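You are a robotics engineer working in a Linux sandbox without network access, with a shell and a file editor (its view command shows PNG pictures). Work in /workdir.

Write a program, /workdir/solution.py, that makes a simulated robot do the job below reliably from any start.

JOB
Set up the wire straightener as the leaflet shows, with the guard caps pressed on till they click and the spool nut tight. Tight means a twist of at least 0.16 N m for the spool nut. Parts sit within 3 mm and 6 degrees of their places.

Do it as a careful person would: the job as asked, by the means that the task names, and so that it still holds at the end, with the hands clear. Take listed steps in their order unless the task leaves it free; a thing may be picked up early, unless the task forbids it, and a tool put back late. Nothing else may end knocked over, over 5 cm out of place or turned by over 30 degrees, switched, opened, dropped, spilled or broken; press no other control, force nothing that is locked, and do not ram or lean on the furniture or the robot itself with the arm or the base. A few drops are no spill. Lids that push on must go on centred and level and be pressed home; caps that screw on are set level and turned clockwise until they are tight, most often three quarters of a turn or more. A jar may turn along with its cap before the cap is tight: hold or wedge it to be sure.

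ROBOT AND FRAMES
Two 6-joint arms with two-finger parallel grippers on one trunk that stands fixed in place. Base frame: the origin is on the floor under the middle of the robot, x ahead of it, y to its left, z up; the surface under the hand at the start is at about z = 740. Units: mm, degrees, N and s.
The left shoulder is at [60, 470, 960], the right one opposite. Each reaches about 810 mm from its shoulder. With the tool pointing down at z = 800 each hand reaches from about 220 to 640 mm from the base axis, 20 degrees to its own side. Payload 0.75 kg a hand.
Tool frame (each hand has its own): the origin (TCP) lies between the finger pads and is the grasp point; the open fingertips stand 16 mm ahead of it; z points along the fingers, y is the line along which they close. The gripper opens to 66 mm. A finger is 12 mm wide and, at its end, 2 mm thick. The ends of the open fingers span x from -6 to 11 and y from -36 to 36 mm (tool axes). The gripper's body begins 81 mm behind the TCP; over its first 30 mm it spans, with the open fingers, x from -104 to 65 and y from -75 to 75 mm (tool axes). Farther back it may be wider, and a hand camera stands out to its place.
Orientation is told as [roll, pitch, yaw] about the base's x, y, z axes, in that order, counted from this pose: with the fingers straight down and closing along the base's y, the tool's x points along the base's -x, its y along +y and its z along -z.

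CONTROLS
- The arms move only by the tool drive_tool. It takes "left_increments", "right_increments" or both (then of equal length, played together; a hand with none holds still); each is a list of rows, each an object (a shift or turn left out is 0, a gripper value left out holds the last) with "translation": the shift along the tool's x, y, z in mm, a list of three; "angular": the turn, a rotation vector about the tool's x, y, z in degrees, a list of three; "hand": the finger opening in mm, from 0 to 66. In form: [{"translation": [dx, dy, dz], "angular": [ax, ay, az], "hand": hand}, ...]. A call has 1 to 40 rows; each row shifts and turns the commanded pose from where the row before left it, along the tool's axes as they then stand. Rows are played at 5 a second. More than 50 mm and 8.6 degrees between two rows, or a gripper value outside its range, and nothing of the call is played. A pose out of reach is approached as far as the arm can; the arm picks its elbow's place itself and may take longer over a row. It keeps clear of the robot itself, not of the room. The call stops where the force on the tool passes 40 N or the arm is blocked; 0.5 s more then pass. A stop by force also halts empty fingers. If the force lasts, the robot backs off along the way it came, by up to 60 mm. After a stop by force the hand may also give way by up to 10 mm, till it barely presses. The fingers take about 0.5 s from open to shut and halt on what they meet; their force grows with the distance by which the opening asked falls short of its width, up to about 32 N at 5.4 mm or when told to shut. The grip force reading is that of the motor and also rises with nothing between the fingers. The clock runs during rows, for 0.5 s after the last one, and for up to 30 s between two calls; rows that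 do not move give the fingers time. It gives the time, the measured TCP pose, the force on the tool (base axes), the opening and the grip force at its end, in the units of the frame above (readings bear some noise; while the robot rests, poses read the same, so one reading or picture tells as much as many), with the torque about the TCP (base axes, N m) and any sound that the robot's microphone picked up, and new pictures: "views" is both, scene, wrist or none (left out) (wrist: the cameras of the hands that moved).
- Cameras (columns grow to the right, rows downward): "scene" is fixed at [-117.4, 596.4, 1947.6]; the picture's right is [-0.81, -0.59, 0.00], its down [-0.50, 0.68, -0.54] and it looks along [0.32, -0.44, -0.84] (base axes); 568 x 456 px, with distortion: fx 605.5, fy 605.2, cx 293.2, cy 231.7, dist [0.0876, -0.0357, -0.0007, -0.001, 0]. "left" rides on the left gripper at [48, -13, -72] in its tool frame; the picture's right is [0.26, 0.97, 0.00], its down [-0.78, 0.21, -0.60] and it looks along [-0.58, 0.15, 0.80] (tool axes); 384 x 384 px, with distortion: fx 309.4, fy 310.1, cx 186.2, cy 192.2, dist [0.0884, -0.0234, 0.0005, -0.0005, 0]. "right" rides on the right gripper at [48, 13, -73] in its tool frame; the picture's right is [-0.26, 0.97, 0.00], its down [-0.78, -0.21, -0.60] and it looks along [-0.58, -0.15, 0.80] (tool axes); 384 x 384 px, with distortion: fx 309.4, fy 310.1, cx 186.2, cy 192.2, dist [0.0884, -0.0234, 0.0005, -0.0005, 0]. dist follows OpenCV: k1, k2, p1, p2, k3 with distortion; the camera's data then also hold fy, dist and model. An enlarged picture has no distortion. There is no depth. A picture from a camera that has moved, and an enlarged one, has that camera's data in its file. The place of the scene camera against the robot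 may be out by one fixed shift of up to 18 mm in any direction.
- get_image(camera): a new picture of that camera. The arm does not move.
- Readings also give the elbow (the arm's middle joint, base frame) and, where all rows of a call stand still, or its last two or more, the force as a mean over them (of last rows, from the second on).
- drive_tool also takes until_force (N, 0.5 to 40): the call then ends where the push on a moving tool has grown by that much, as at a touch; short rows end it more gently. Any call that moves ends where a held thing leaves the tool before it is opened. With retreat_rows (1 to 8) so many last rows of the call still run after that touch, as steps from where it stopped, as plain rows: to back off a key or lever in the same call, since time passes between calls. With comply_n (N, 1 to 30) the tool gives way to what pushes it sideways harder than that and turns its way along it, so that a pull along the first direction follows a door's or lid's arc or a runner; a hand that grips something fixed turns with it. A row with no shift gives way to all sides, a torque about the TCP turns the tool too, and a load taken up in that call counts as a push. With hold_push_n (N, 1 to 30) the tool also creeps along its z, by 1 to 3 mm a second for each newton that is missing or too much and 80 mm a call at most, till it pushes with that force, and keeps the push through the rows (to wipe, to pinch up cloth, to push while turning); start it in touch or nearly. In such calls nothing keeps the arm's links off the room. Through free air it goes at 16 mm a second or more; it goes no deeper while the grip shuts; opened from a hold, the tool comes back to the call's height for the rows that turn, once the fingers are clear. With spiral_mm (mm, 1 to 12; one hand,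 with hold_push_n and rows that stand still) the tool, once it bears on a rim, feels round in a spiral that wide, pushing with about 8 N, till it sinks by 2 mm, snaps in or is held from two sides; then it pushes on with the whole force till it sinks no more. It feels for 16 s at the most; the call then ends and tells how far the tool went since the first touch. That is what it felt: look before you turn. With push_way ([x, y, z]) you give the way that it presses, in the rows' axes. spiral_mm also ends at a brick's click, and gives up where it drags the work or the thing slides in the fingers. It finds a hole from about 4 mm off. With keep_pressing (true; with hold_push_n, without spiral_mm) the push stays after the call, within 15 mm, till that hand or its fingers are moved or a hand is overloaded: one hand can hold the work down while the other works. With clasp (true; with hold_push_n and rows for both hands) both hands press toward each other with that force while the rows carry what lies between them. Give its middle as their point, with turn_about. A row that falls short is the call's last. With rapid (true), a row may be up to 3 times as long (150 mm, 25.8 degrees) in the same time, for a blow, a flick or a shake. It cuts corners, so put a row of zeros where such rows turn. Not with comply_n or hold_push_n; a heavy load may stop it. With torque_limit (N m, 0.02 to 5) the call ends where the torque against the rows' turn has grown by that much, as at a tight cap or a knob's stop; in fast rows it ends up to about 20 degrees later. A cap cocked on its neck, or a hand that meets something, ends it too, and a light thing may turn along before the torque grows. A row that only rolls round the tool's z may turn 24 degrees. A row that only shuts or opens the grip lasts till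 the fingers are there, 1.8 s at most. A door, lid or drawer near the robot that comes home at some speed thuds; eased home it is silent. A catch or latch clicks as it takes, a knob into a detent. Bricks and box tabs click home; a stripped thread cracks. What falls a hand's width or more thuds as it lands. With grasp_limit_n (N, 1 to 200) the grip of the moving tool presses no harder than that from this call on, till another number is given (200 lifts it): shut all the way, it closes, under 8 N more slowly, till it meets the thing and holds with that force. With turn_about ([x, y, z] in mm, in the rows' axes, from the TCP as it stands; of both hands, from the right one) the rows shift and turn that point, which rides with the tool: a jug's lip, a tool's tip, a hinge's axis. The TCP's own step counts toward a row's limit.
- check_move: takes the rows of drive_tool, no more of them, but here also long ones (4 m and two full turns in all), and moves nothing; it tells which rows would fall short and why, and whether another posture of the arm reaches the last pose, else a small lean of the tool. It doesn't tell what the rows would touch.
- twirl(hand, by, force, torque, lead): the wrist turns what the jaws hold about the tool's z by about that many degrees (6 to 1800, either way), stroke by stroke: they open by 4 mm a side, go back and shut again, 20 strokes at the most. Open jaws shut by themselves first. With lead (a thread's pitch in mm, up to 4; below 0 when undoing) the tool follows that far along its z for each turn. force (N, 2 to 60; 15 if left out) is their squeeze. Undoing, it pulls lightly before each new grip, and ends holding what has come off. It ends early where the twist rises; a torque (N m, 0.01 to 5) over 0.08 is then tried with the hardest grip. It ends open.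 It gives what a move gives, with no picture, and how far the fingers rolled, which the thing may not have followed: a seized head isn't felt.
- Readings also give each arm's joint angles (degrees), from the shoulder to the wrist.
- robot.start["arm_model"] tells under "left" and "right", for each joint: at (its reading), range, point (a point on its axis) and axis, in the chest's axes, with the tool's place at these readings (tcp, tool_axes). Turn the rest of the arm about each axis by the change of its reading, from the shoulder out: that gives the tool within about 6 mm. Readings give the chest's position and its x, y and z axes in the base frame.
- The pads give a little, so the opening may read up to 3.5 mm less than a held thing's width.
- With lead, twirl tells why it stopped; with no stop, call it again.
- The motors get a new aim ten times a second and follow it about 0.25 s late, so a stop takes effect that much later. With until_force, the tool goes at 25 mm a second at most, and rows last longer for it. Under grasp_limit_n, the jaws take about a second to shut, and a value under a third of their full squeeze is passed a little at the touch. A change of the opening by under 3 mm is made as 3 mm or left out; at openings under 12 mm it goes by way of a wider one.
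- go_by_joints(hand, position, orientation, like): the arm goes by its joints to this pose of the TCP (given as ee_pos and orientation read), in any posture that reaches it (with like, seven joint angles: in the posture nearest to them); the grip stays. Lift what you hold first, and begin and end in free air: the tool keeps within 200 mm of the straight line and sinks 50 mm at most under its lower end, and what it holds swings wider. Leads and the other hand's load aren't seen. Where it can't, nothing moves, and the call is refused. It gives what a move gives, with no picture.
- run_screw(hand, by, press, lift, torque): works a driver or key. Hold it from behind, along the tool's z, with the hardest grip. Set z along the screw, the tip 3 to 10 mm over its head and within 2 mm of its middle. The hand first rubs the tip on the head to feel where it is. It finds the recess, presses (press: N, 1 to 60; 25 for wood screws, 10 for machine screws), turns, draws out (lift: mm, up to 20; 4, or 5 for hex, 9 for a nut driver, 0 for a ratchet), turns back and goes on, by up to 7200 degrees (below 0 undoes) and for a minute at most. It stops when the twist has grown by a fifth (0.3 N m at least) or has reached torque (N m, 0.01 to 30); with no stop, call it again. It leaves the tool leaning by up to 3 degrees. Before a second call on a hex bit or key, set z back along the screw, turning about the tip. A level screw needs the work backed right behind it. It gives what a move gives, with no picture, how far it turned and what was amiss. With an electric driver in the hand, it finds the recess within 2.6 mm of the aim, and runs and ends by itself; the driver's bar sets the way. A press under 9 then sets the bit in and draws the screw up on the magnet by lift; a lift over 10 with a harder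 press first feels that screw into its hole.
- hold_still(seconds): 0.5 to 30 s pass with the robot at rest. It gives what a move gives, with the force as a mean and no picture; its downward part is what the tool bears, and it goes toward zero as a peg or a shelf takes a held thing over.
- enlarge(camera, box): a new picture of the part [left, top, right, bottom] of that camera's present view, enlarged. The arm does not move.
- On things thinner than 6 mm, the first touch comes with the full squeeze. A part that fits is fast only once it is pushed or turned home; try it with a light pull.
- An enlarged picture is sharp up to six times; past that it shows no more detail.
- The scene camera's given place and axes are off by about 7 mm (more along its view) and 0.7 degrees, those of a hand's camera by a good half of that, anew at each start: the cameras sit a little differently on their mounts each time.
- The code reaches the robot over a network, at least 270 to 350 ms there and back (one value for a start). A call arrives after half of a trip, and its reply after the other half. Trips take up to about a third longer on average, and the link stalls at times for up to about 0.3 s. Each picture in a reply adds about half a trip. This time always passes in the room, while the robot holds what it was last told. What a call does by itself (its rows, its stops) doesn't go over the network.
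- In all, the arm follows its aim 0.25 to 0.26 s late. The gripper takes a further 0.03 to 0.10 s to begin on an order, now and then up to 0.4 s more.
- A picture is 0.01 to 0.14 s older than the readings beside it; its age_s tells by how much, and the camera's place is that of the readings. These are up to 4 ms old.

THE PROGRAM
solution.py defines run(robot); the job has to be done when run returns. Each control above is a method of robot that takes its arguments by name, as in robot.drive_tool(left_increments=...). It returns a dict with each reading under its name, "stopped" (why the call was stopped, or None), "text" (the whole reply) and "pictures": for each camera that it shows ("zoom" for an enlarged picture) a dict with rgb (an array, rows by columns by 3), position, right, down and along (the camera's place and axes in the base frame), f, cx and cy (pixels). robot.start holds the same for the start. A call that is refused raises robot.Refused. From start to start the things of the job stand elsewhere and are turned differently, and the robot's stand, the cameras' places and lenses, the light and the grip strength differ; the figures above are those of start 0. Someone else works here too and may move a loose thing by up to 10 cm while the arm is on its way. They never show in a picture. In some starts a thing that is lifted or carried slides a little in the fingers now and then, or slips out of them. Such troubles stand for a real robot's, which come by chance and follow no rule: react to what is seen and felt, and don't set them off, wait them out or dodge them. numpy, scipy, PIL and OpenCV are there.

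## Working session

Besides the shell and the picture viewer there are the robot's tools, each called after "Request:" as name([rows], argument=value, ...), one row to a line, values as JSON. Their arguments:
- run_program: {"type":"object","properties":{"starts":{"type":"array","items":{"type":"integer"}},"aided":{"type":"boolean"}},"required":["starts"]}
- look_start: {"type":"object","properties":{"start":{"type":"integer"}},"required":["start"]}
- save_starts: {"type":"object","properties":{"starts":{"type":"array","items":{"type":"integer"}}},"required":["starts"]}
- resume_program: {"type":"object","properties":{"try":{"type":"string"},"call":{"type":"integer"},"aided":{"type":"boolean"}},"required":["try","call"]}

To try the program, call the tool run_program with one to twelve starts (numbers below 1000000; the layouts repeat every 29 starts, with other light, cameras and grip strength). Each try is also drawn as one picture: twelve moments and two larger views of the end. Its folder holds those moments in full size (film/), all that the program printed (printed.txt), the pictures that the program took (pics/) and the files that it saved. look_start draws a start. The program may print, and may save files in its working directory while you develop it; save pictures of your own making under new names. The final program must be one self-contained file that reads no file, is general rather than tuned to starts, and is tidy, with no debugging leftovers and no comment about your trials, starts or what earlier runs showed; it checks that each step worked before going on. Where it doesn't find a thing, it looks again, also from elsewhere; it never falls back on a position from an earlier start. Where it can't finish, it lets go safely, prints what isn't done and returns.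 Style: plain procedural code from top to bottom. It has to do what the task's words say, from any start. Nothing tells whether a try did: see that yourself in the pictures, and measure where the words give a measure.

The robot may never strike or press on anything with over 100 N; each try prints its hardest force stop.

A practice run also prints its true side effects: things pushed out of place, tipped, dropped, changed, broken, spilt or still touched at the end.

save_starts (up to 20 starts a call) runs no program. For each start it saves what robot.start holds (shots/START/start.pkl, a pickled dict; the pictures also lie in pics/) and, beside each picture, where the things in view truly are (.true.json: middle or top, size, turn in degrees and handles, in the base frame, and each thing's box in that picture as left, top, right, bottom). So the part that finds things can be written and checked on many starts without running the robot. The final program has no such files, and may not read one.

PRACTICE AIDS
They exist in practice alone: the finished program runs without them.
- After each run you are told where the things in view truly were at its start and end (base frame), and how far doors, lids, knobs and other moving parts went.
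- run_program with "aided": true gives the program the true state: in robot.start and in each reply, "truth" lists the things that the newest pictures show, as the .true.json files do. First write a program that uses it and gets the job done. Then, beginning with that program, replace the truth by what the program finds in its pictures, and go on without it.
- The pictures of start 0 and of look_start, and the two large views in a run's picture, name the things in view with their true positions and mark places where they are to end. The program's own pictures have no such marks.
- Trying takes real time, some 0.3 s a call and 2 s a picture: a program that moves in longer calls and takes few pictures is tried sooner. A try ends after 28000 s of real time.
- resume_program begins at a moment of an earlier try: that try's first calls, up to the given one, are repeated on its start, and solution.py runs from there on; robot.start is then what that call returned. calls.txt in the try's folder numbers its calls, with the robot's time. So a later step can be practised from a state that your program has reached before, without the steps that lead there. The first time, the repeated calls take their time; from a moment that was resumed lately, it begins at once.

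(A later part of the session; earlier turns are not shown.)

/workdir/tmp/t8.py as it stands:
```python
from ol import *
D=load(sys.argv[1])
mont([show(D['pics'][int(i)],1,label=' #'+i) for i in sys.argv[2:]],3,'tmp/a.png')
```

Request:
run_program(starts=[191,187,181,180,186,188,183,201,179,193,197,198])

```text
start 191: the program ran to its end; ended at 1374 s after 620 calls; force stops 2, the hardest at 40 N; side effects: none; picture: runs/028_start191/film.png
truly, at the start (base frame, mm): straightener base middle [550.0, -26.0, 779.0], turned 11.0 degrees; brake ring middle [709.0, 429.0, 752.0], turned 123.0 degrees; wire spool middle [580.0, 259.0, 766.0], turned 20.0 degrees; brass roller middle [534.0, -213.0, 758.0], turned -59.0 degrees; nylon roller middle [674.0, -201.0, 758.0], turned -3.0 degrees; brass roller middle [597.0, -176.0, 750.0], turned 9.0 degrees; nylon roller middle [460.0, -439.0, 749.0], turned -158.0 degrees; brass roller middle [503.0, -402.0, 758.0], turned 89.0 degrees; roller guard middle [675.0, -320.0, 764.0], turned -90.0 degrees; wire guide middle [515.0, 289.0, 773.0], turned -87.0 degrees; wire guide middle [519.0, 225.0, 773.0], turned -87.0 degrees; spool nut middle [492.0, 178.0, 751.0], turned 168.0 degrees; guard cap middle [477.0, 459.0, 748.0], turned -153.0 degrees; guard cap middle [601.0, 464.0, 748.0], turned 15.0 degrees
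truly, at the end (base frame, mm): straightener base middle [480.0, 7.0, 779.0], turned 53.0 degrees; brake ring middle [405.0, -93.0, 764.0], turned 105.0 degrees; wire spool middle [405.0, -93.0, 786.0], turned -21.0 degrees; brass roller middle [517.0, 74.0, 781.0], turned -108.0 degrees; roller guard middle [499.0, 33.0, 794.0], turned -127.0 degrees; wire guide middle [437.0, -50.0, 769.0], turned -127.0 degrees; wire guide middle [565.0, 122.0, 769.0], turned -127.0 degrees; spool nut middle [405.0, -93.0, 812.0], turned -168.0 degrees; guard cap middle [557.0, 80.0, 806.0], turned -55.0 degrees; guard cap middle [442.0, -14.0, 806.0], turned 175.0 degrees; spool board middle [588.0, 314.0, 751.0], turned -87.0 degrees; roller board middle [595.0, -320.0, 750.0], turned -90.0 degrees
The wire straightener is set up.

start 187: the program ran to its end; ended at 1091 s after 525 calls; force stops 0; side effects: none; picture: runs/028_start187/film.png
truly, at the start (base frame, mm): straightener base middle [495.0, 7.0, 779.0], turned -87.0 degrees; brake ring middle [481.0, 387.0, 754.0], turned -148.0 degrees; wire spool middle [587.0, 385.0, 766.0], turned -71.0 degrees; brass roller middle [458.0, -318.0, 758.0], turned -79.0 degrees; nylon roller middle [402.0, -233.0, 758.0], turned -145.0 degrees; brass roller middle [481.0, -195.0, 749.0], turned -40.0 degrees; nylon roller middle [469.0, -390.0, 758.0], turned -100.0 degrees; brass roller middle [629.0, -185.0, 749.0], turned -121.0 degrees; roller guard middle [556.0, -353.0, 764.0], turned -96.0 degrees; wire guide middle [427.0, 296.0, 773.0], turned -91.0 degrees; wire guide middle [426.0, 231.0, 773.0], turned -91.0 degrees; spool nut middle [361.0, 417.0, 748.0], turned -140.0 degrees; guard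 cap middle [466.0, 286.0, 757.0], turned 168.0 degrees; guard cap middle [396.0, 302.0, 757.0], turned -90.0 degrees; spool board middle [503.0, 314.0, 751.0], turned -91.0 degrees; roller board middle [477.0, -344.0, 750.0], turned -96.0 degrees
truly, at the end (base frame, mm): straightener base middle [494.0, 7.0, 779.0], turned -87.0 degrees; brake ring middle [487.0, 131.0, 764.0], turned -158.0 degrees; wire spool middle [487.0, 131.0, 786.0], turned -158.0 degrees; roller guard middle [496.0, -25.0, 794.0], turned 93.0 degrees; wire guide middle [490.0, 79.0, 769.0], turned -87.0 degrees; wire guide middle [503.0, -135.0, 769.0], turned -86.0 degrees; spool nut middle [487.0, 132.0, 812.0], turned -166.0 degrees; guard cap middle [510.0, 48.0, 806.0], turned 128.0 degrees; guard cap middle [483.0, -98.0, 806.0], turned -164.0 degrees; roller board middle [477.0, -344.0, 750.0], turned -96.0 degrees; spool board middle [503.0, 314.0, 751.0], turned -91.0 degrees
The wire straightener is set up.

start 181: the program ran to its end; ended at 1077 s after 500 calls; force stops 0; side effects: none; picture: runs/028_start181/film.png
truly, at the start (base frame, mm): straightener base middle [501.0, 3.0, 779.0], turned -85.0 degrees; brake ring middle [612.0, 206.0, 752.0], turned -134.0 degrees; wire spool middle [552.0, 334.0, 766.0], turned 161.0 degrees; brass roller middle [500.0, -219.0, 758.0], turned 74.0 degrees; nylon roller middle [456.0, -359.0, 758.0], turned 4.0 degrees; brass roller middle [493.0, -282.0, 758.0], turned -153.0 degrees; nylon roller middle [459.0, -417.0, 758.0], turned 105.0 degrees; brass roller middle [510.0, -454.0, 749.0], turned 140.0 degrees; roller guard middle [575.0, -320.0, 764.0], turned -90.0 degrees; wire guide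 middle [419.0, 303.0, 773.0], turned -94.0 degrees; wire guide middle [414.0, 238.0, 773.0], turned -94.0 degrees; spool nut middle [390.0, 444.0, 757.0], turned 81.0 degrees; guard cap middle [448.0, 218.0, 757.0], turned -21.0 degrees; guard cap middle [530.0, 279.0, 757.0], turned -173.0 degrees; roller board middle [495.0, -320.0, 750.0], turned -90.0 degrees
truly, at the end (base frame, mm): straightener base middle [499.0, 3.0, 779.0], turned -84.0 degrees; brake ring middle [485.0, 128.0, 764.0], turned -168.0 degrees; wire spool middle [486.0, 127.0, 786.0], turned 149.0 degrees; roller guard middle [502.0, -29.0, 794.0], turned -84.0 degrees; wire guide middle [491.0, 74.0, 769.0], turned -84.0 degrees; wire guide middle [513.0, -139.0, 769.0], turned -84.0 degrees; spool nut middle [486.0, 127.0, 812.0], turned 52.0 degrees; guard cap middle [513.0, 45.0, 806.0], turned -45.0 degrees; guard cap middle [492.0, -102.0, 806.0], turned -150.0 degrees; spool board middle [494.0, 318.0, 751.0], turned -94.0 degrees; roller board middle [495.0, -320.0, 750.0], turned -90.0 degrees
The wire straightener is set up.

start 180: the program ran to its end; ended at 1156 s after 591 calls; force stops 0; side effects: none; picture: runs/028_start180/film.png
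truly, at the start (base frame, mm): straightener base middle [504.0, 0.0, 779.0], turned -112.0 degrees; brake ring middle [518.0, 360.0, 754.0], turned -49.0 degrees; wire spool middle [600.0, 447.0, 762.0], turned 13.0 degrees; brass roller middle [538.0, -247.0, 758.0], turned 25.0 degrees; nylon roller middle [550.0, -453.0, 749.0], turned 6.0 degrees; brass roller middle [560.0, -337.0, 758.0], turned -22.0 degrees; nylon roller middle [479.0, -239.0, 758.0], turned 37.0 degrees; brass roller middle [689.0, -460.0, 750.0], turned -174.0 degrees; roller guard middle [675.0, -320.0, 764.0], turned -90.0 degrees; wire guide middle [520.0, 290.0, 773.0], turned -90.0 degrees; wire guide middle [520.0, 225.0, 773.0], turned -90.0 degrees; spool nut middle [685.0, 438.0, 752.0], turned 17.0 degrees; guard cap middle [647.0, 216.0, 757.0], turned 16.0 degrees; guard cap middle [462.0, 293.0, 748.0], turned -32.0 degrees; roller board middle [595.0, -320.0, 750.0], turned -90.0 degrees; spool board middle [595.0, 310.0, 751.0], turned -90.0 degrees
truly, at the end (base frame, mm): straightener base middle [486.0, 13.0, 779.0], turned -121.0 degrees; wire spool middle [550.0, 120.0, 786.0], turned -87.0 degrees; roller guard middle [470.0, -14.0, 794.0], turned -121.0 degrees; wire guide middle [414.0, -110.0, 769.0], turned -121.0 degrees; wire guide middle [523.0, 75.0, 769.0], turned -120.0 degrees; spool nut middle [550.0, 120.0, 812.0], turned -80.0 degrees; guard cap middle [418.0, -68.0, 806.0], turned -23.0 degrees; guard cap middle [522.0, 38.0, 806.0], turned -67.0 degrees; spool board middle [593.0, 310.0, 751.0], turned -90.0 degrees; roller board middle [595.0, -320.0, 750.0], turned -90.0 degrees
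The wire straightener is set up.

start 186: the program ran to its end; ended at 1092 s after 519 calls; force stops 0; side effects: none; picture: runs/028_start186/film.png
truly, at the start (base frame, mm): straightener base middle [403.0, -43.0, 779.0], turned 69.0 degrees; brake ring middle [455.0, 394.0, 751.0], turned -77.0 degrees; wire spool middle [537.0, 309.0, 766.0], turned 68.0 degrees; brass roller middle [454.0, -236.0, 749.0], turned -82.0 degrees; nylon roller middle [349.0, -455.0, 758.0], turned -102.0 degrees; brass roller middle [410.0, -393.0, 758.0], turned -77.0 degrees; nylon roller middle [330.0, -310.0, 758.0], turned -138.0 degrees; roller guard middle [522.0, -372.0, 764.0], turned -87.0 degrees; wire guide middle [343.0, 246.0, 773.0], turned -92.0 degrees; wire guide middle [340.0, 181.0, 773.0], turned -92.0 degrees; spool nut middle [392.0, 347.0, 757.0], turned -165.0 degrees; guard cap middle [379.0, 197.0, 757.0], turned -57.0 degrees; guard cap middle [361.0, 282.0, 757.0], turned -90.0 degrees; roller board middle [442.0, -376.0, 750.0], turned -87.0 degrees; spool board middle [419.0, 263.0, 751.0], turned -92.0 degrees; straightener leaflet middle [699.0, -40.0, 873.0], turned -89.0 degrees
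truly, at the end (base frame, mm): straightener base middle [396.0, -38.0, 779.0], turned 65.0 degrees; brake ring middle [343.0, -151.0, 764.0], turned 144.0 degrees; wire spool middle [343.0, -152.0, 786.0], turned 109.0 degrees; brass roller middle [381.0, -45.0, 781.0], turned -138.0 degrees; brass roller middle [400.0, -5.0, 781.0], turned -25.0 degrees; roller guard middle [409.0, -9.0, 794.0], turned -115.0 degrees; wire guide middle [365.0, -104.0, 769.0], turned 65.0 degrees; wire guide middle [456.0, 92.0, 769.0], turned -115.0 degrees; spool nut middle [343.0, -152.0, 812.0], turned 36.0 degrees; guard cap middle [456.0, 48.0, 806.0], turned -71.0 degrees; guard cap middle [362.0, -67.0, 806.0], turned -26.0 degrees; roller board middle [442.0, -376.0, 750.0], turned -87.0 degrees; spool board middle [419.0, 263.0, 751.0], turned -93.0 degrees
The wire straightener is set up.

start 188: the program ran to its end; ended at 1022 s after 506 calls; force stops 0; side effects: none; picture: runs/028_start188/film.png
truly, at the start (base frame, mm): straightener base middle [422.0, -7.0, 779.0], turned -109.0 degrees; brake ring middle [464.0, 203.0, 754.0], turned 6.0 degrees; wire spool middle [594.0, 373.0, 766.0], turned -18.0 degrees; brass roller middle [454.0, -208.0, 758.0], turned -15.0 degrees; brass roller middle [494.0, -301.0, 758.0], turned 73.0 degrees; nylon roller middle [400.0, -455.0, 749.0], turned -17.0 degrees; brass roller middle [400.0, -219.0, 758.0], turned 91.0 degrees; roller guard middle [575.0, -320.0, 764.0], turned -90.0 degrees; wire guide middle [420.0, 290.0, 773.0], turned -90.0 degrees; wire guide middle [420.0, 225.0, 773.0], turned -90.0 degrees; spool nut middle [468.0, 443.0, 748.0], turned 113.0 degrees; guard cap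 middle [500.0, 258.0, 757.0], turned 171.0 degrees; guard cap middle [495.0, 355.0, 757.0], turned -109.0 degrees; roller board middle [495.0, -320.0, 750.0], turned -90.0 degrees; spool board middle [495.0, 310.0, 751.0], turned -90.0 degrees
truly, at the end (base frame, mm): straightener base middle [422.0, -7.0, 779.0], turned -109.0 degrees; brake ring middle [463.0, 111.0, 764.0], turned -44.0 degrees; wire spool middle [462.0, 111.0, 786.0], turned -89.0 degrees; nylon roller middle [395.0, -55.0, 781.0], turned -31.0 degrees; roller guard middle [412.0, -37.0, 794.0], turned -109.0 degrees; wire guide middle [376.0, -142.0, 769.0], turned -109.0 degrees; wire guide middle [446.0, 61.0, 769.0], turned -109.0 degrees; spool nut middle [463.0, 111.0, 812.0], turned -9.0 degrees; guard cap middle [371.0, -100.0, 806.0], turned 134.0 degrees; spool board middle [494.0, 312.0, 751.0], turned -91.0 degrees; roller board middle [495.0, -320.0, 750.0], turned -90.0 degrees
The wire straightener is set up.

start 183: the program ran to its end; ended at 1161 s after 574 calls; force stops 0; side effects: none; picture: runs/028_start183/film.png
truly, at the start (base frame, mm): straightener base middle [458.0, -40.0, 779.0], turned -3.0 degrees; brake ring middle [591.0, 218.0, 754.0], turned -22.0 degrees; wire spool middle [567.0, 305.0, 766.0], turned 178.0 degrees; brass roller middle [449.0, -231.0, 750.0], turned -4.0 degrees; nylon roller middle [386.0, -390.0, 758.0], turned 61.0 degrees; brass roller middle [486.0, -330.0, 758.0], turned -174.0 degrees; nylon roller middle [363.0, -252.0, 749.0], turned -77.0 degrees; brass roller middle [455.0, -417.0, 758.0], turned -15.0 degrees; roller guard middle [575.0, -370.0, 764.0], turned -90.0 degrees; wire guide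 middle [416.0, 217.0, 773.0], turned -100.0 degrees; wire guide middle [405.0, 153.0, 773.0], turned -100.0 degrees; spool nut middle [567.0, 161.0, 757.0], turned -146.0 degrees; guard cap middle [515.0, 215.0, 757.0], turned -64.0 degrees; guard cap middle [429.0, 339.0, 757.0], turned -73.0 degrees; spool board middle [493.0, 224.0, 751.0], turned -100.0 degrees; roller board middle [495.0, -370.0, 750.0], turned -90.0 degrees
truly, at the end (base frame, mm): straightener base middle [443.0, -70.0, 779.0], turned -17.0 degrees; brake ring middle [323.0, -35.0, 764.0], turned -62.0 degrees; wire spool middle [323.0, -35.0, 786.0], turned 114.0 degrees; roller guard middle [474.0, -79.0, 794.0], turned 163.0 degrees; wire guide middle [374.0, -50.0, 769.0], turned -17.0 degrees; wire guide middle [580.0, -111.0, 769.0], turned -18.0 degrees; spool nut middle [324.0, -35.0, 812.0], turned 160.0 degrees; guard cap middle [538.0, -117.0, 806.0], turned -78.0 degrees; guard cap middle [410.0, -42.0, 806.0], turned -88.0 degrees; roller board middle [495.0, -370.0, 750.0], turned -90.0 degrees; spool board middle [493.0, 225.0, 751.0], turned -100.0 degrees
The wire straightener is set up.

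start 201: the program ran to its end; ended at 1153 s after 554 calls; force stops 0; side effects: none; picture: runs/028_start201/film.png
truly, at the start (base frame, mm): straightener base middle [477.0, 19.0, 779.0], turned -164.0 degrees; brake ring middle [378.0, 367.0, 754.0], turned 123.0 degrees; wire spool middle [584.0, 402.0, 766.0], turned 34.0 degrees; brass roller middle [482.0, -284.0, 758.0], turned 174.0 degrees; nylon roller middle [597.0, -187.0, 749.0], turned 88.0 degrees; brass roller middle [475.0, -320.0, 758.0], turned -90.0 degrees; nylon roller middle [468.0, -453.0, 749.0], turned 153.0 degrees; brass roller middle [425.0, -385.0, 758.0], turned -81.0 degrees; roller guard middle [575.0, -320.0, 764.0], turned -90.0 degrees; wire guide middle [420.0, 290.0, 773.0], turned -90.0 degrees; wire guide middle [420.0, 225.0, 773.0], turned -90.0 degrees; spool nut middle [583.0, 280.0, 757.0], turned 50.0 degrees; guard cap middle [503.0, 461.0, 748.0], turned 122.0 degrees; guard cap middle [542.0, 181.0, 748.0], turned -87.0 degrees; spool board middle [495.0, 310.0, 751.0], turned -90.0 degrees; roller board middle [495.0, -320.0, 750.0], turned -90.0 degrees
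truly, at the end (base frame, mm): straightener base middle [463.0, 46.0, 779.0], turned -152.0 degrees; brake ring middle [574.0, 105.0, 764.0], turned -90.0 degrees; wire spool middle [574.0, 105.0, 786.0], turned 26.0 degrees; brass roller middle [440.0, 22.0, 781.0], turned 154.0 degrees; nylon roller middle [450.0, 51.0, 781.0], turned 44.0 degrees; nylon roller middle [411.0, 31.0, 781.0], turned -92.0 degrees; brass roller middle [479.0, 43.0, 781.0], turned 135.0 degrees; roller guard middle [435.0, 32.0, 794.0], turned -152.0 degrees; wire guide middle [527.0, 80.0, 769.0], turned -153.0 degrees; wire guide middle [337.0, -20.0, 769.0], turned -152.0 degrees; spool nut middle [574.0, 105.0, 812.0], turned 35.0 degrees; guard cap middle [507.0, 49.0, 806.0], turned 121.0 degrees; guard cap middle [363.0, 14.0, 806.0], turned -59.0 degrees; spool board middle [494.0, 311.0, 751.0], turned -90.0 degrees; roller board middle [495.0, -320.0, 750.0], turned -90.0 degrees
The wire straightener is set up.

start 179: the program ran to its end; ended at 1101 s after 578 calls; force stops 0; side effects: none; picture: runs/028_start179/film.png
truly, at the start (base frame, mm): straightener base middle [490.0, -28.0, 779.0], turned 148.0 degrees; brake ring middle [587.0, 375.0, 753.0], turned -125.0 degrees; wire spool middle [447.0, 326.0, 766.0], turned 113.0 degrees; brass roller middle [497.0, -184.0, 749.0], turned 178.0 degrees; nylon roller middle [477.0, -421.0, 758.0], turned -50.0 degrees; brass roller middle [452.0, -187.0, 753.0], turned 107.0 degrees; nylon roller middle [510.0, -225.0, 758.0], turned 108.0 degrees; brass roller middle [382.0, -187.0, 749.0], turned -131.0 degrees; roller guard middle [575.0, -320.0, 764.0], turned -90.0 degrees; wire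 guide middle [384.0, 284.0, 773.0], turned -93.0 degrees; wire guide middle [380.0, 219.0, 773.0], turned -93.0 degrees; spool nut middle [381.0, 344.0, 757.0], turned -85.0 degrees; guard cap middle [531.0, 196.0, 757.0], turned -26.0 degrees; guard cap middle [425.0, 255.0, 757.0], turned -57.0 degrees; spool board middle [460.0, 301.0, 751.0], turned -93.0 degrees; roller board middle [495.0, -320.0, 750.0], turned -90.0 degrees
truly, at the end (base frame, mm): straightener base middle [488.0, -33.0, 779.0], turned 146.0 degrees; brake ring middle [592.0, -102.0, 764.0], turned 106.0 degrees; wire spool middle [592.0, -102.0, 786.0], turned 68.0 degrees; roller guard middle [461.0, -15.0, 794.0], turned 146.0 degrees; wire guide middle [548.0, -73.0, 769.0], turned -34.0 degrees; wire guide middle [369.0, 46.0, 769.0], turned -34.0 degrees; spool nut middle [592.0, -103.0, 817.0], turned -130.0 degrees; guard cap middle [511.0, -70.0, 806.0], turned -48.0 degrees; guard cap middle [411.0, 39.0, 806.0], turned -104.0 degrees; spool board middle [459.0, 302.0, 751.0], turned -93.0 degrees; roller board middle [495.0, -320.0, 750.0], turned -90.0 degrees
Not done: spool nut not tight.

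start 193: the program ran to its end; ended at 1235 s after 629 calls; force stops 0; side effects: none; picture: runs/028_start193/film.png
truly, at the start (base frame, mm): straightener base middle [463.0, -83.0, 779.0], turned -13.0 degrees; brake ring middle [543.0, 174.0, 754.0], turned -89.0 degrees; wire spool middle [561.0, 384.0, 766.0], turned 101.0 degrees; brass roller middle [427.0, -275.0, 758.0], turned 24.0 degrees; nylon roller middle [352.0, -413.0, 750.0], turned 84.0 degrees; brass roller middle [504.0, -381.0, 758.0], turned -69.0 degrees; nylon roller middle [454.0, -457.0, 758.0], turned 138.0 degrees; brass roller middle [394.0, -363.0, 758.0], turned 172.0 degrees; roller guard middle [575.0, -370.0, 764.0], turned -90.0 degrees; wire guide middle [390.0, 257.0, 773.0], turned -90.0 degrees; wire guide middle [390.0, 192.0, 773.0], turned -90.0 degrees; spool nut middle [582.0, 257.0, 757.0], turned 147.0 degrees; guard cap middle [492.0, 395.0, 757.0], turned -47.0 degrees; guard cap middle [363.0, 286.0, 757.0], turned -22.0 degrees; roller board middle [495.0, -370.0, 750.0], turned -90.0 degrees; spool board middle [465.0, 277.0, 751.0], turned -90.0 degrees
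truly, at the end (base frame, mm): straightener base middle [462.0, -83.0, 779.0], turned -13.0 degrees; brake ring middle [341.0, -55.0, 764.0], turned -127.0 degrees; wire spool middle [341.0, -55.0, 786.0], turned 45.0 degrees; roller guard middle [493.0, -91.0, 794.0], turned 166.0 degrees; wire guide middle [602.0, -115.0, 769.0], turned 167.0 degrees; wire guide middle [392.0, -67.0, 769.0], turned 167.0 degrees; spool nut middle [341.0, -55.0, 812.0], turned 108.0 degrees; guard cap middle [427.0, -57.0, 806.0], turned -96.0 degrees; guard cap middle [560.0, -124.0, 806.0], turned -83.0 degrees; roller board middle [495.0, -370.0, 750.0], turned -90.0 degrees; spool board middle [465.0, 277.0, 751.0], turned -90.0 degrees
The wire straightener is set up.

start 197: the program ran to its end; ended at 1148 s after 539 calls; force stops 0; side effects: none; picture: runs/028_start197/film.png
truly, at the start (base frame, mm): straightener base middle [492.0, -56.0, 779.0], turned -42.0 degrees; brake ring middle [506.0, 290.0, 754.0], turned 174.0 degrees; wire spool middle [616.0, 242.0, 763.0], turned 104.0 degrees; brass roller middle [432.0, -237.0, 749.0], turned 10.0 degrees; nylon roller middle [361.0, -369.0, 749.0], turned -63.0 degrees; brass roller middle [482.0, -300.0, 758.0], turned 67.0 degrees; nylon roller middle [523.0, -229.0, 750.0], turned -180.0 degrees; brass roller middle [482.0, -510.0, 750.0], turned -180.0 degrees; roller guard middle [575.0, -370.0, 764.0], turned -90.0 degrees; wire guide middle [404.0, 246.0, 773.0], turned -98.0 degrees; wire guide middle [395.0, 182.0, 773.0], turned -98.0 degrees; spool nut middle [377.0, 399.0, 751.0], turned 76.0 degrees; guard cap middle [501.0, 134.0, 757.0], turned 108.0 degrees; guard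 cap middle [445.0, 257.0, 757.0], turned 108.0 degrees; spool board middle [481.0, 256.0, 751.0], turned -98.0 degrees; roller board middle [495.0, -370.0, 750.0], turned -90.0 degrees
truly, at the end (base frame, mm): straightener base middle [489.0, -53.0, 779.0], turned -41.0 degrees; brake ring middle [396.0, 29.0, 764.0], turned 95.0 degrees; wire spool middle [396.0, 30.0, 786.0], turned 71.0 degrees; roller guard middle [513.0, -75.0, 794.0], turned 138.0 degrees; wire guide middle [597.0, -148.0, 769.0], turned -41.0 degrees; wire guide middle [436.0, -6.0, 769.0], turned -41.0 degrees; spool nut middle [395.0, 29.0, 812.0], turned -90.0 degrees; guard cap middle [555.0, -136.0, 806.0], turned 78.0 degrees; guard cap middle [471.0, -13.0, 806.0], turned 62.0 degrees; roller board middle [495.0, -370.0, 750.0], turned -90.0 degrees; spool board middle [480.0, 256.0, 751.0], turned -98.0 degrees
The wire straightener is set up.

start 198: the program ran to its end; ended at 1199 s after 583 calls; force stops 1, the hardest at 40 N; side effects: none; picture: runs/028_start198/film.png
truly, at the start (base frame, mm): straightener base middle [388.0, 11.0, 779.0], turned -73.0 degrees; brake ring middle [518.0, 255.0, 754.0], turned 83.0 degrees; wire spool middle [444.0, 439.0, 766.0], turned 97.0 degrees; brass roller middle [335.0, -286.0, 758.0], turned 8.0 degrees; nylon roller middle [373.0, -454.0, 758.0], turned -168.0 degrees; brass roller middle [382.0, -182.0, 749.0], turned -116.0 degrees; nylon roller middle [328.0, -191.0, 750.0], turned -23.0 degrees; brass roller middle [521.0, -236.0, 750.0], turned -17.0 degrees; roller guard middle [459.0, -364.0, 764.0], turned -103.0 degrees; wire guide middle [327.0, 299.0, 773.0], turned -87.0 degrees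; wire guide middle [330.0, 234.0, 773.0], turned -87.0 degrees; spool nut middle [307.0, 418.0, 757.0], turned -161.0 degrees; guard cap middle [451.0, 313.0, 757.0], turned 69.0 degrees; guard cap middle [406.0, 315.0, 757.0], turned 152.0 degrees; spool board middle [401.0, 323.0, 751.0], turned -87.0 degrees; roller board middle [381.0, -346.0, 750.0], turned -103.0 degrees
truly, at the end (base frame, mm): straightener base middle [387.0, 11.0, 779.0], turned -73.0 degrees; brake ring middle [350.0, 131.0, 764.0], turned -73.0 degrees; wire spool middle [350.0, 130.0, 786.0], turned 35.0 degrees; roller guard middle [397.0, -19.0, 794.0], turned -73.0 degrees; wire guide middle [430.0, -125.0, 769.0], turned -73.0 degrees; wire guide middle [366.0, 80.0, 769.0], turned -72.0 degrees; spool nut middle [350.0, 131.0, 812.0], turned 155.0 degrees; guard cap middle [392.0, 55.0, 806.0], turned 43.0 degrees; guard cap middle [401.0, -93.0, 806.0], turned 131.0 degrees; roller board middle [381.0, -346.0, 750.0], turned -103.0 degrees; spool board middle [400.0, 323.0, 751.0], turned -87.0 degrees
The wire straightener is set up.
```

```bash
cd /workdir; grep -n "cost" -A8 runs/028_start179/trace.txt | cut -c1-200 | head -20; grep -n "===== nut" -A90 runs/028_start179/trace.txt | cut -c1-170; grep -n "40 N" -B8 -A6 runs/028_start198/trace.txt | cut -c1-170
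```

```text
47:[90 190] cost 3.855604188041655 [90 190] better place False
48-[90 190] ===== guide [-72.   0.   0.]
49-[92 202] examine 46 guide 1.20 [-2.  -2.5  0.9] 1 gap 0.4
50-[92 202] plan left 16.2 tilt 1 > 0 lift 0 seat
51-[94 208] take [ 0.4 -0.7  0.7] [95 210] width -1.3
52-[98 216] held 47 0.63 [ 0.1  0.2 -0.3] [-0.5  0.1 -0.2]
53-[99 216] base 48 0.85 270 [ 0.8  0.6  0.9  0.2 -0.  -0. ]
54-[102 221] ready [-0.1 -0.3  1. ]
55-[103 223] feel 0 [ 0.1  1.5 -2. ] [ 0.3 -0.5  5.2]
235:[450 835] ===== nut [-125.    0.   52.]
236-[453 844] examine 113 nut 1.09 [-4.1 -0.7  4.1] 1 gap -1.3
237-[453 844] plan left 13.8 tilt 1 > 0 lift 0 [310.  64. 748.]
238-[455 849] take [ 0.7 -0.8 -0.1] [456 851] width -0.8
239-[459 857] held 114 0.61 [-0.5 -0.1  1.2] [ 0.6  0.9 -0. ]
240-[461 860] set down [-0.  -0.7 -0.3]
241-[466 873] examine 115 nut 1.17 [ 0.9 -0.5 -1.2] 0 gap -1.4
242-[466 873] plan right 7.6 tilt 30 > 30 lift 10 seat
243-[470 878] take [-1.3 -0.7 -0.4] [471 880] width -0.5
244-[474 886] held 116 0.89 [ 0.2 -0.2  0.2] [-0.6 -0.5  0.4]
245-[475 886] base 117 0.95 21 [ 0.5 -0.3  0.4  0.1 -0.1 -0.2]
246-[479 891] ready [-2.2  1.5  0.7]
247-[480 893] feel 0 [-0.5 -0.6 -1.4] [-14.4  -9.5   4.2]
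248-[481 894] feel 0 [ 0.3 -0.3 -1.4] [-1.6 -0.6  6.6]
249-[482 898] feel 0.8 [ 0.1 -0.4 -1.4] [-14.7 -11.3   6. ]
250-[483 901] feel 1.5 [ 1.3  0.2 -1.4] [-16.5 -11.3   5.4]
251-[484 904] feel 2.2 [ 0.8 -0.4 -5.8] [-14.3 -11.3   3.4]
252-[488 910] base 118 0.00 0 [-0.   0.  -0.1  0.1  0.1  0. ]
253-[490 912] placed 119 0.82 [-1.  -1.   8.   0.4 -0.4 -0. ]
254-[490 912] strokes right 96 tilt 36
255-[492 914] base 120 0.00 0 [-0.   0.  -0.1  0.1  0.1  0. ]
256-[494 916] placed 121 0.88 [-1.3 -1.4  7.4  0.2  0.  -0. ]
257-[500 932] stroke 27.9 [ 0.8 -0.6  3.2] None
258-[506 947] stroke 26.0 [ 1.7 -3.   1.3] None
259-[511 961] stroke 26.0 [ 1.2 -2.9  0.3] None
260-[517 976] stroke 26.0 [ 2.8 -3.3  3.9] None
261-[522 992] stroke 26.0 [ 1.7 -4.3 -0.1] None
262-[528 1006] stroke 26.0 [ 3.7 -6.4  2.2] None
263-[533 1020] stroke 26.0 [ 3.4 -7.3 -1.4] None
264-[538 1034] stroke 26.0 [ 4.3 -9.2  0.2] None
265-[542 1041] base 122 0.00 0 [-0.   0.  -0.1  0.1  0.1  0. ]
266-[544 1043] placed 123 0.17 [ 0.6  0.2  3.8  0.3  0.4 -0. ]
267-[548 1051] NUT MISSED 0.0
268-[552 1058] base 124 0.00 0 [-0.   0.  -0.1  0.1  0.1  0. ]
269-[554 1060] placed 125 0.19 [-0.4  0.   7.6  1.5 -0.1  0. ]
270-[559 1069] NUT MISSED 0.0
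271-[563 1076] base 126 0.00 0 [-0.   0.  -0.1  0.1  0.1  0. ]
272-[565 1077] placed 127 0.23 [-0.3  0.3  3.9  0.8  1.5 -0. ]
273-[570 1087] NUT MISSED 0.0
274-[574 1094] base 128 0.00 0 [-0.   0.  -0.1  0.1  0.1  0. ]
275-[576 1095] placed 129 0.20 [-0.7  0.2  6.7  0.7  0.3  0. ]
276-[578 1101] END ['spool nut not tight']
277-[578 1101] real 1929
191-[354 674] held 102 0.73 [-0.5  0.6 -1. ] [-0.4 -2.5 -0.2]
192-[355 674] base 103 0.76 126 [-1.6 -1.9 -3.5  0.3  0.7 -0.2]
193-[357 678] ready [-0.6 -0.2 -0.9]
194-[358 679] feel 0 [-1.6  1.9 -7.4] [-8.3 12.   3.6]
195-[359 680] press 8 [-0.1  0.6 -1.3] [-5.1  7.9 13.4] None
196-[360 682] press 12 [-0.3  2.4 -4.3] [-0.9  1.5 19.1] None
197-[361 683] press 16 [-0.3  2.3 -4.4] [ 1.  -2.1 24.1] None
198-[362 685] press 20 [-0.5  2.6 -4.3] [ 0.9 -2.4 24.4] None
199:[363 686] STOPPED drive_tool stopped in row 3 (left hand): the force on the tool passed its limit at 40 N (the readings
200-[363 686] press 25 [-0.5  2.4 -3.9] [ 5.8 -7.7  2.3] None
201-[365 689] put aside 2.6970962410472086
202-[369 699] held 104 0.77 [-1.5  0.4 -1.7] [-0.5 -7.8 -0.1]
203-[371 703] set down [-0.4  1.7 -2.1]
204-[375 709] base 105 0.75 338 [-2.2  0.6 -0.7 -0.3  0.2  0.2]
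205-[378 719] examine 106 cap 0.94 [-3.7  7.2 -2.3] 2 gap -3.6
```

```bash
cd /workdir; ./py tmp/t8.py 028_start179 118 119 121 122 123 125; for r in 028_start201 028_start191 028_start183; do grep "strokes" -A32 runs/$r/trace.txt | grep -v STOPPED | cut -c1-100 | awk '{$1="";$2=""; printf "%s |", $0}' | cut -c1-1500; echo; done
```

```text
  strokes left 108 tilt 28 |  base 116 0.00 0 [-0. 0. 0.1 -0.1 -0. 0. ] |  placed 117 0.74 [-0.7 0.7 8.5 -1. -0.4 0. ] |  stroke 26.0 [ 0.3 1. -2.3] None |  stroke 27.8 [ 0.1 0.1 -0.1] None |  stroke 26.2 [-0.1 -0.9 -0.5] None |  stroke 27.7 [-0.1 0.3 -0.2] None |  stroke 27.2 [ 0.2 -0.2 -0.8] None |  stroke 26.0 [-0.1 -1.1 -0.3] None |  stroke 27.8 [-0.1 -0.9 -0.1] None |  base 118 0.00 0 [-0. 0. 0.1 -0.1 -0. 0. ] |  placed 119 0.76 [-1.1 0.4 5.3 -0.8 -0.4 0. ] |  stroke 26.2 [-0.3 -1.1 -0.3] None |  stroke 27.7 [-0.5 0.4 -0.6] None |  stroke 26.2 [-0.5 1.2 -0.9] None |  stroke 27.7 [-0.6 0.5 -0.5] None |  stroke 26.2 [-0.6 1.5 -0.5] None |  stroke 27.7 [-0.4 0.9 -0.3] None |  stroke 26.2 [-0.4 -1.4 -0.5] None |  base 120 0.00 0 [-0. 0. 0.1 -0.1 -0. 0. ] |  placed 121 0.75 [-1. -0.2 2.9 -0.8 -0.4 -0. ] |  stroke 27.7 [-0.1 -0.7 0.1] None |  stroke 27.1 [-0.2 0.2 0.2] None |  stroke 26.2 [-0.2 -0.4 0.4] None |  stroke 27.8 [-0.2 0.3 -1. ] None |  stroke 26.2 [-0.3 0.5 -1.4] None |  base 122 0.00 0 [-0. 0. 0.1 -0.1 -0. 0. ] |  placed 123 0.72 [-1. -0.5 1.4 -1. -0.3 0. ] |  stroke 26.2 [-0.4 1. -1.8] None |  base 124 0.00 0 [-0. 0. 0.1 -0.1 -0. 0. ] |  placed 125 0.72 [-1.2 -0.1 -0.1 -0.2 -0.3 0. ] |

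  strokes right 240 tilt 0 |  base 125 0.85 294 [ 0.7 1.2 -0. -0.6 -0.1 -0.3] |  placed 126 0.81 [-0.5 -0.7 8.8 0.9 1.9 -0. ] |  stroke 25.9 [ 0.5 1. -1. ] None |  stroke 27.3 [ 0.6 0.2 -0. ] None |  stroke 28.0 [ 0.9 -0.6 -0. ] None |  base 127 0.84 289 [ 0.8 -0.5 0. -0. -0.1 -0.1] |  placed 128 0.74 [-0.8 -0.7 6.1 1.8 -0.8 -0. ] |  stroke 25.9 [ 0.6 -0.7 -0.8] None |  stroke 27.3 [-0.3 1.1 -0.7] None |  stroke 28.0 [ 0.3 -0.2 0.3] None |  base 129 0.84 286 [-0. 0.4 0.2 0.1 0. -0. ] |  placed 130 0.74 [-0.7 -0.9 3.6 0.5 -0.6 -0. ] |  stroke 25.9 [ 0.5 -1. -1.8] None |  stroke 25.9 [ 0.7 -1.7 -2.1] None |  stroke 25.9 [ 0.2 -0.2 -1.1] None |  base 131 0.85 291 [ 0.1 -0.3 0.5 -0. -0.1 0. ] |  placed 132 0.78 [-0.8 -0.6 0.5 0.6 1.4 0. ] |  stroke 25.9 [-1.2 2.9 0.9] None |  base 133 0.86 291 [-0.2 0.1 -0.8 0. 0. 0. ] |  placed 134 0.80 [-0.8 -0.6 1.3 0.8 1.5 0. ] |  stroke 26.2 [-5.3 10.1 -0.7] None |  base 135 0.85 291 [ 0.2 0.1 0.4 -0. -0. 0. ] |  placed 136 0.81 [-1. -0.6 1.1 0.9 1.7 0. ] |  END [] |  real 2308 |

  strokes left 240 tilt 0 |  base 119 0.79 141 [ 0.3 0.4 -0.7 -0.5 0.1 0. ] |  placed 120 0.75 [-0.6 -0.3 10.5 -0.3 -0.3 0. ] |  stroke 25.9 [-0.8 -1. -0.3] None |  stroke 27.5 [ 0.2 -1. -1.1] None |  stroke 27.8 [ 0.5 -1.2 -0.6] None |  base 121 0.81 140 [-0.1 -0.3 0.3 0.1 0. -0.1] |  placed 122 0.74 [-0.7 -0.1 8.1 -0.2 -0.1 0. ] |  stroke 25.9 [-0.2 -1. -1.8] None |  stroke 27.5 [ 1.3 -1. 0.2] None |  stroke 27.8 [-0.2 -1. -0.3] None |  base 123 0.78 138 [-0.5 0.7 -0.2 0.1 0. 0. ] |  placed 124 0.78 [-0.5 -0.4 5.9 -0.3 -0.2 0. ] |  stroke 26.2 [ 1.3 -0.9 2.2] None |  stroke 27.3 [ 0. -1.3 -0.2] None |  stroke 27.8 [ 0.7 -1. -0.9] None |  base 125 0.79 142 [ 0.1 -0.3 0.4 -0.1 0. -0.1] |  placed 126 0.82 [-0.5 -0.1 2.9 0. 0.4 -0. ] |  stroke 26.7 [5.4 1.1 2.2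] None |  base 127 0.75 139 [-0.5 -0.1 -0.6 -0. -0.1 -0.1] |  placed 128 0.83 [-0.1 -0.4 3.2 0. 0.5 -0. ] |  stroke 25.9 [6.9 2.6 0. ] None |  base 129 0.79 141 [ 1.2 -0.4 0.9 0.1 0.1 0.1] |  placed 130 0.81 [-1.4 0.4 2.4 0.4 0.2 0. ] |  END [] |  real 2070 |
```

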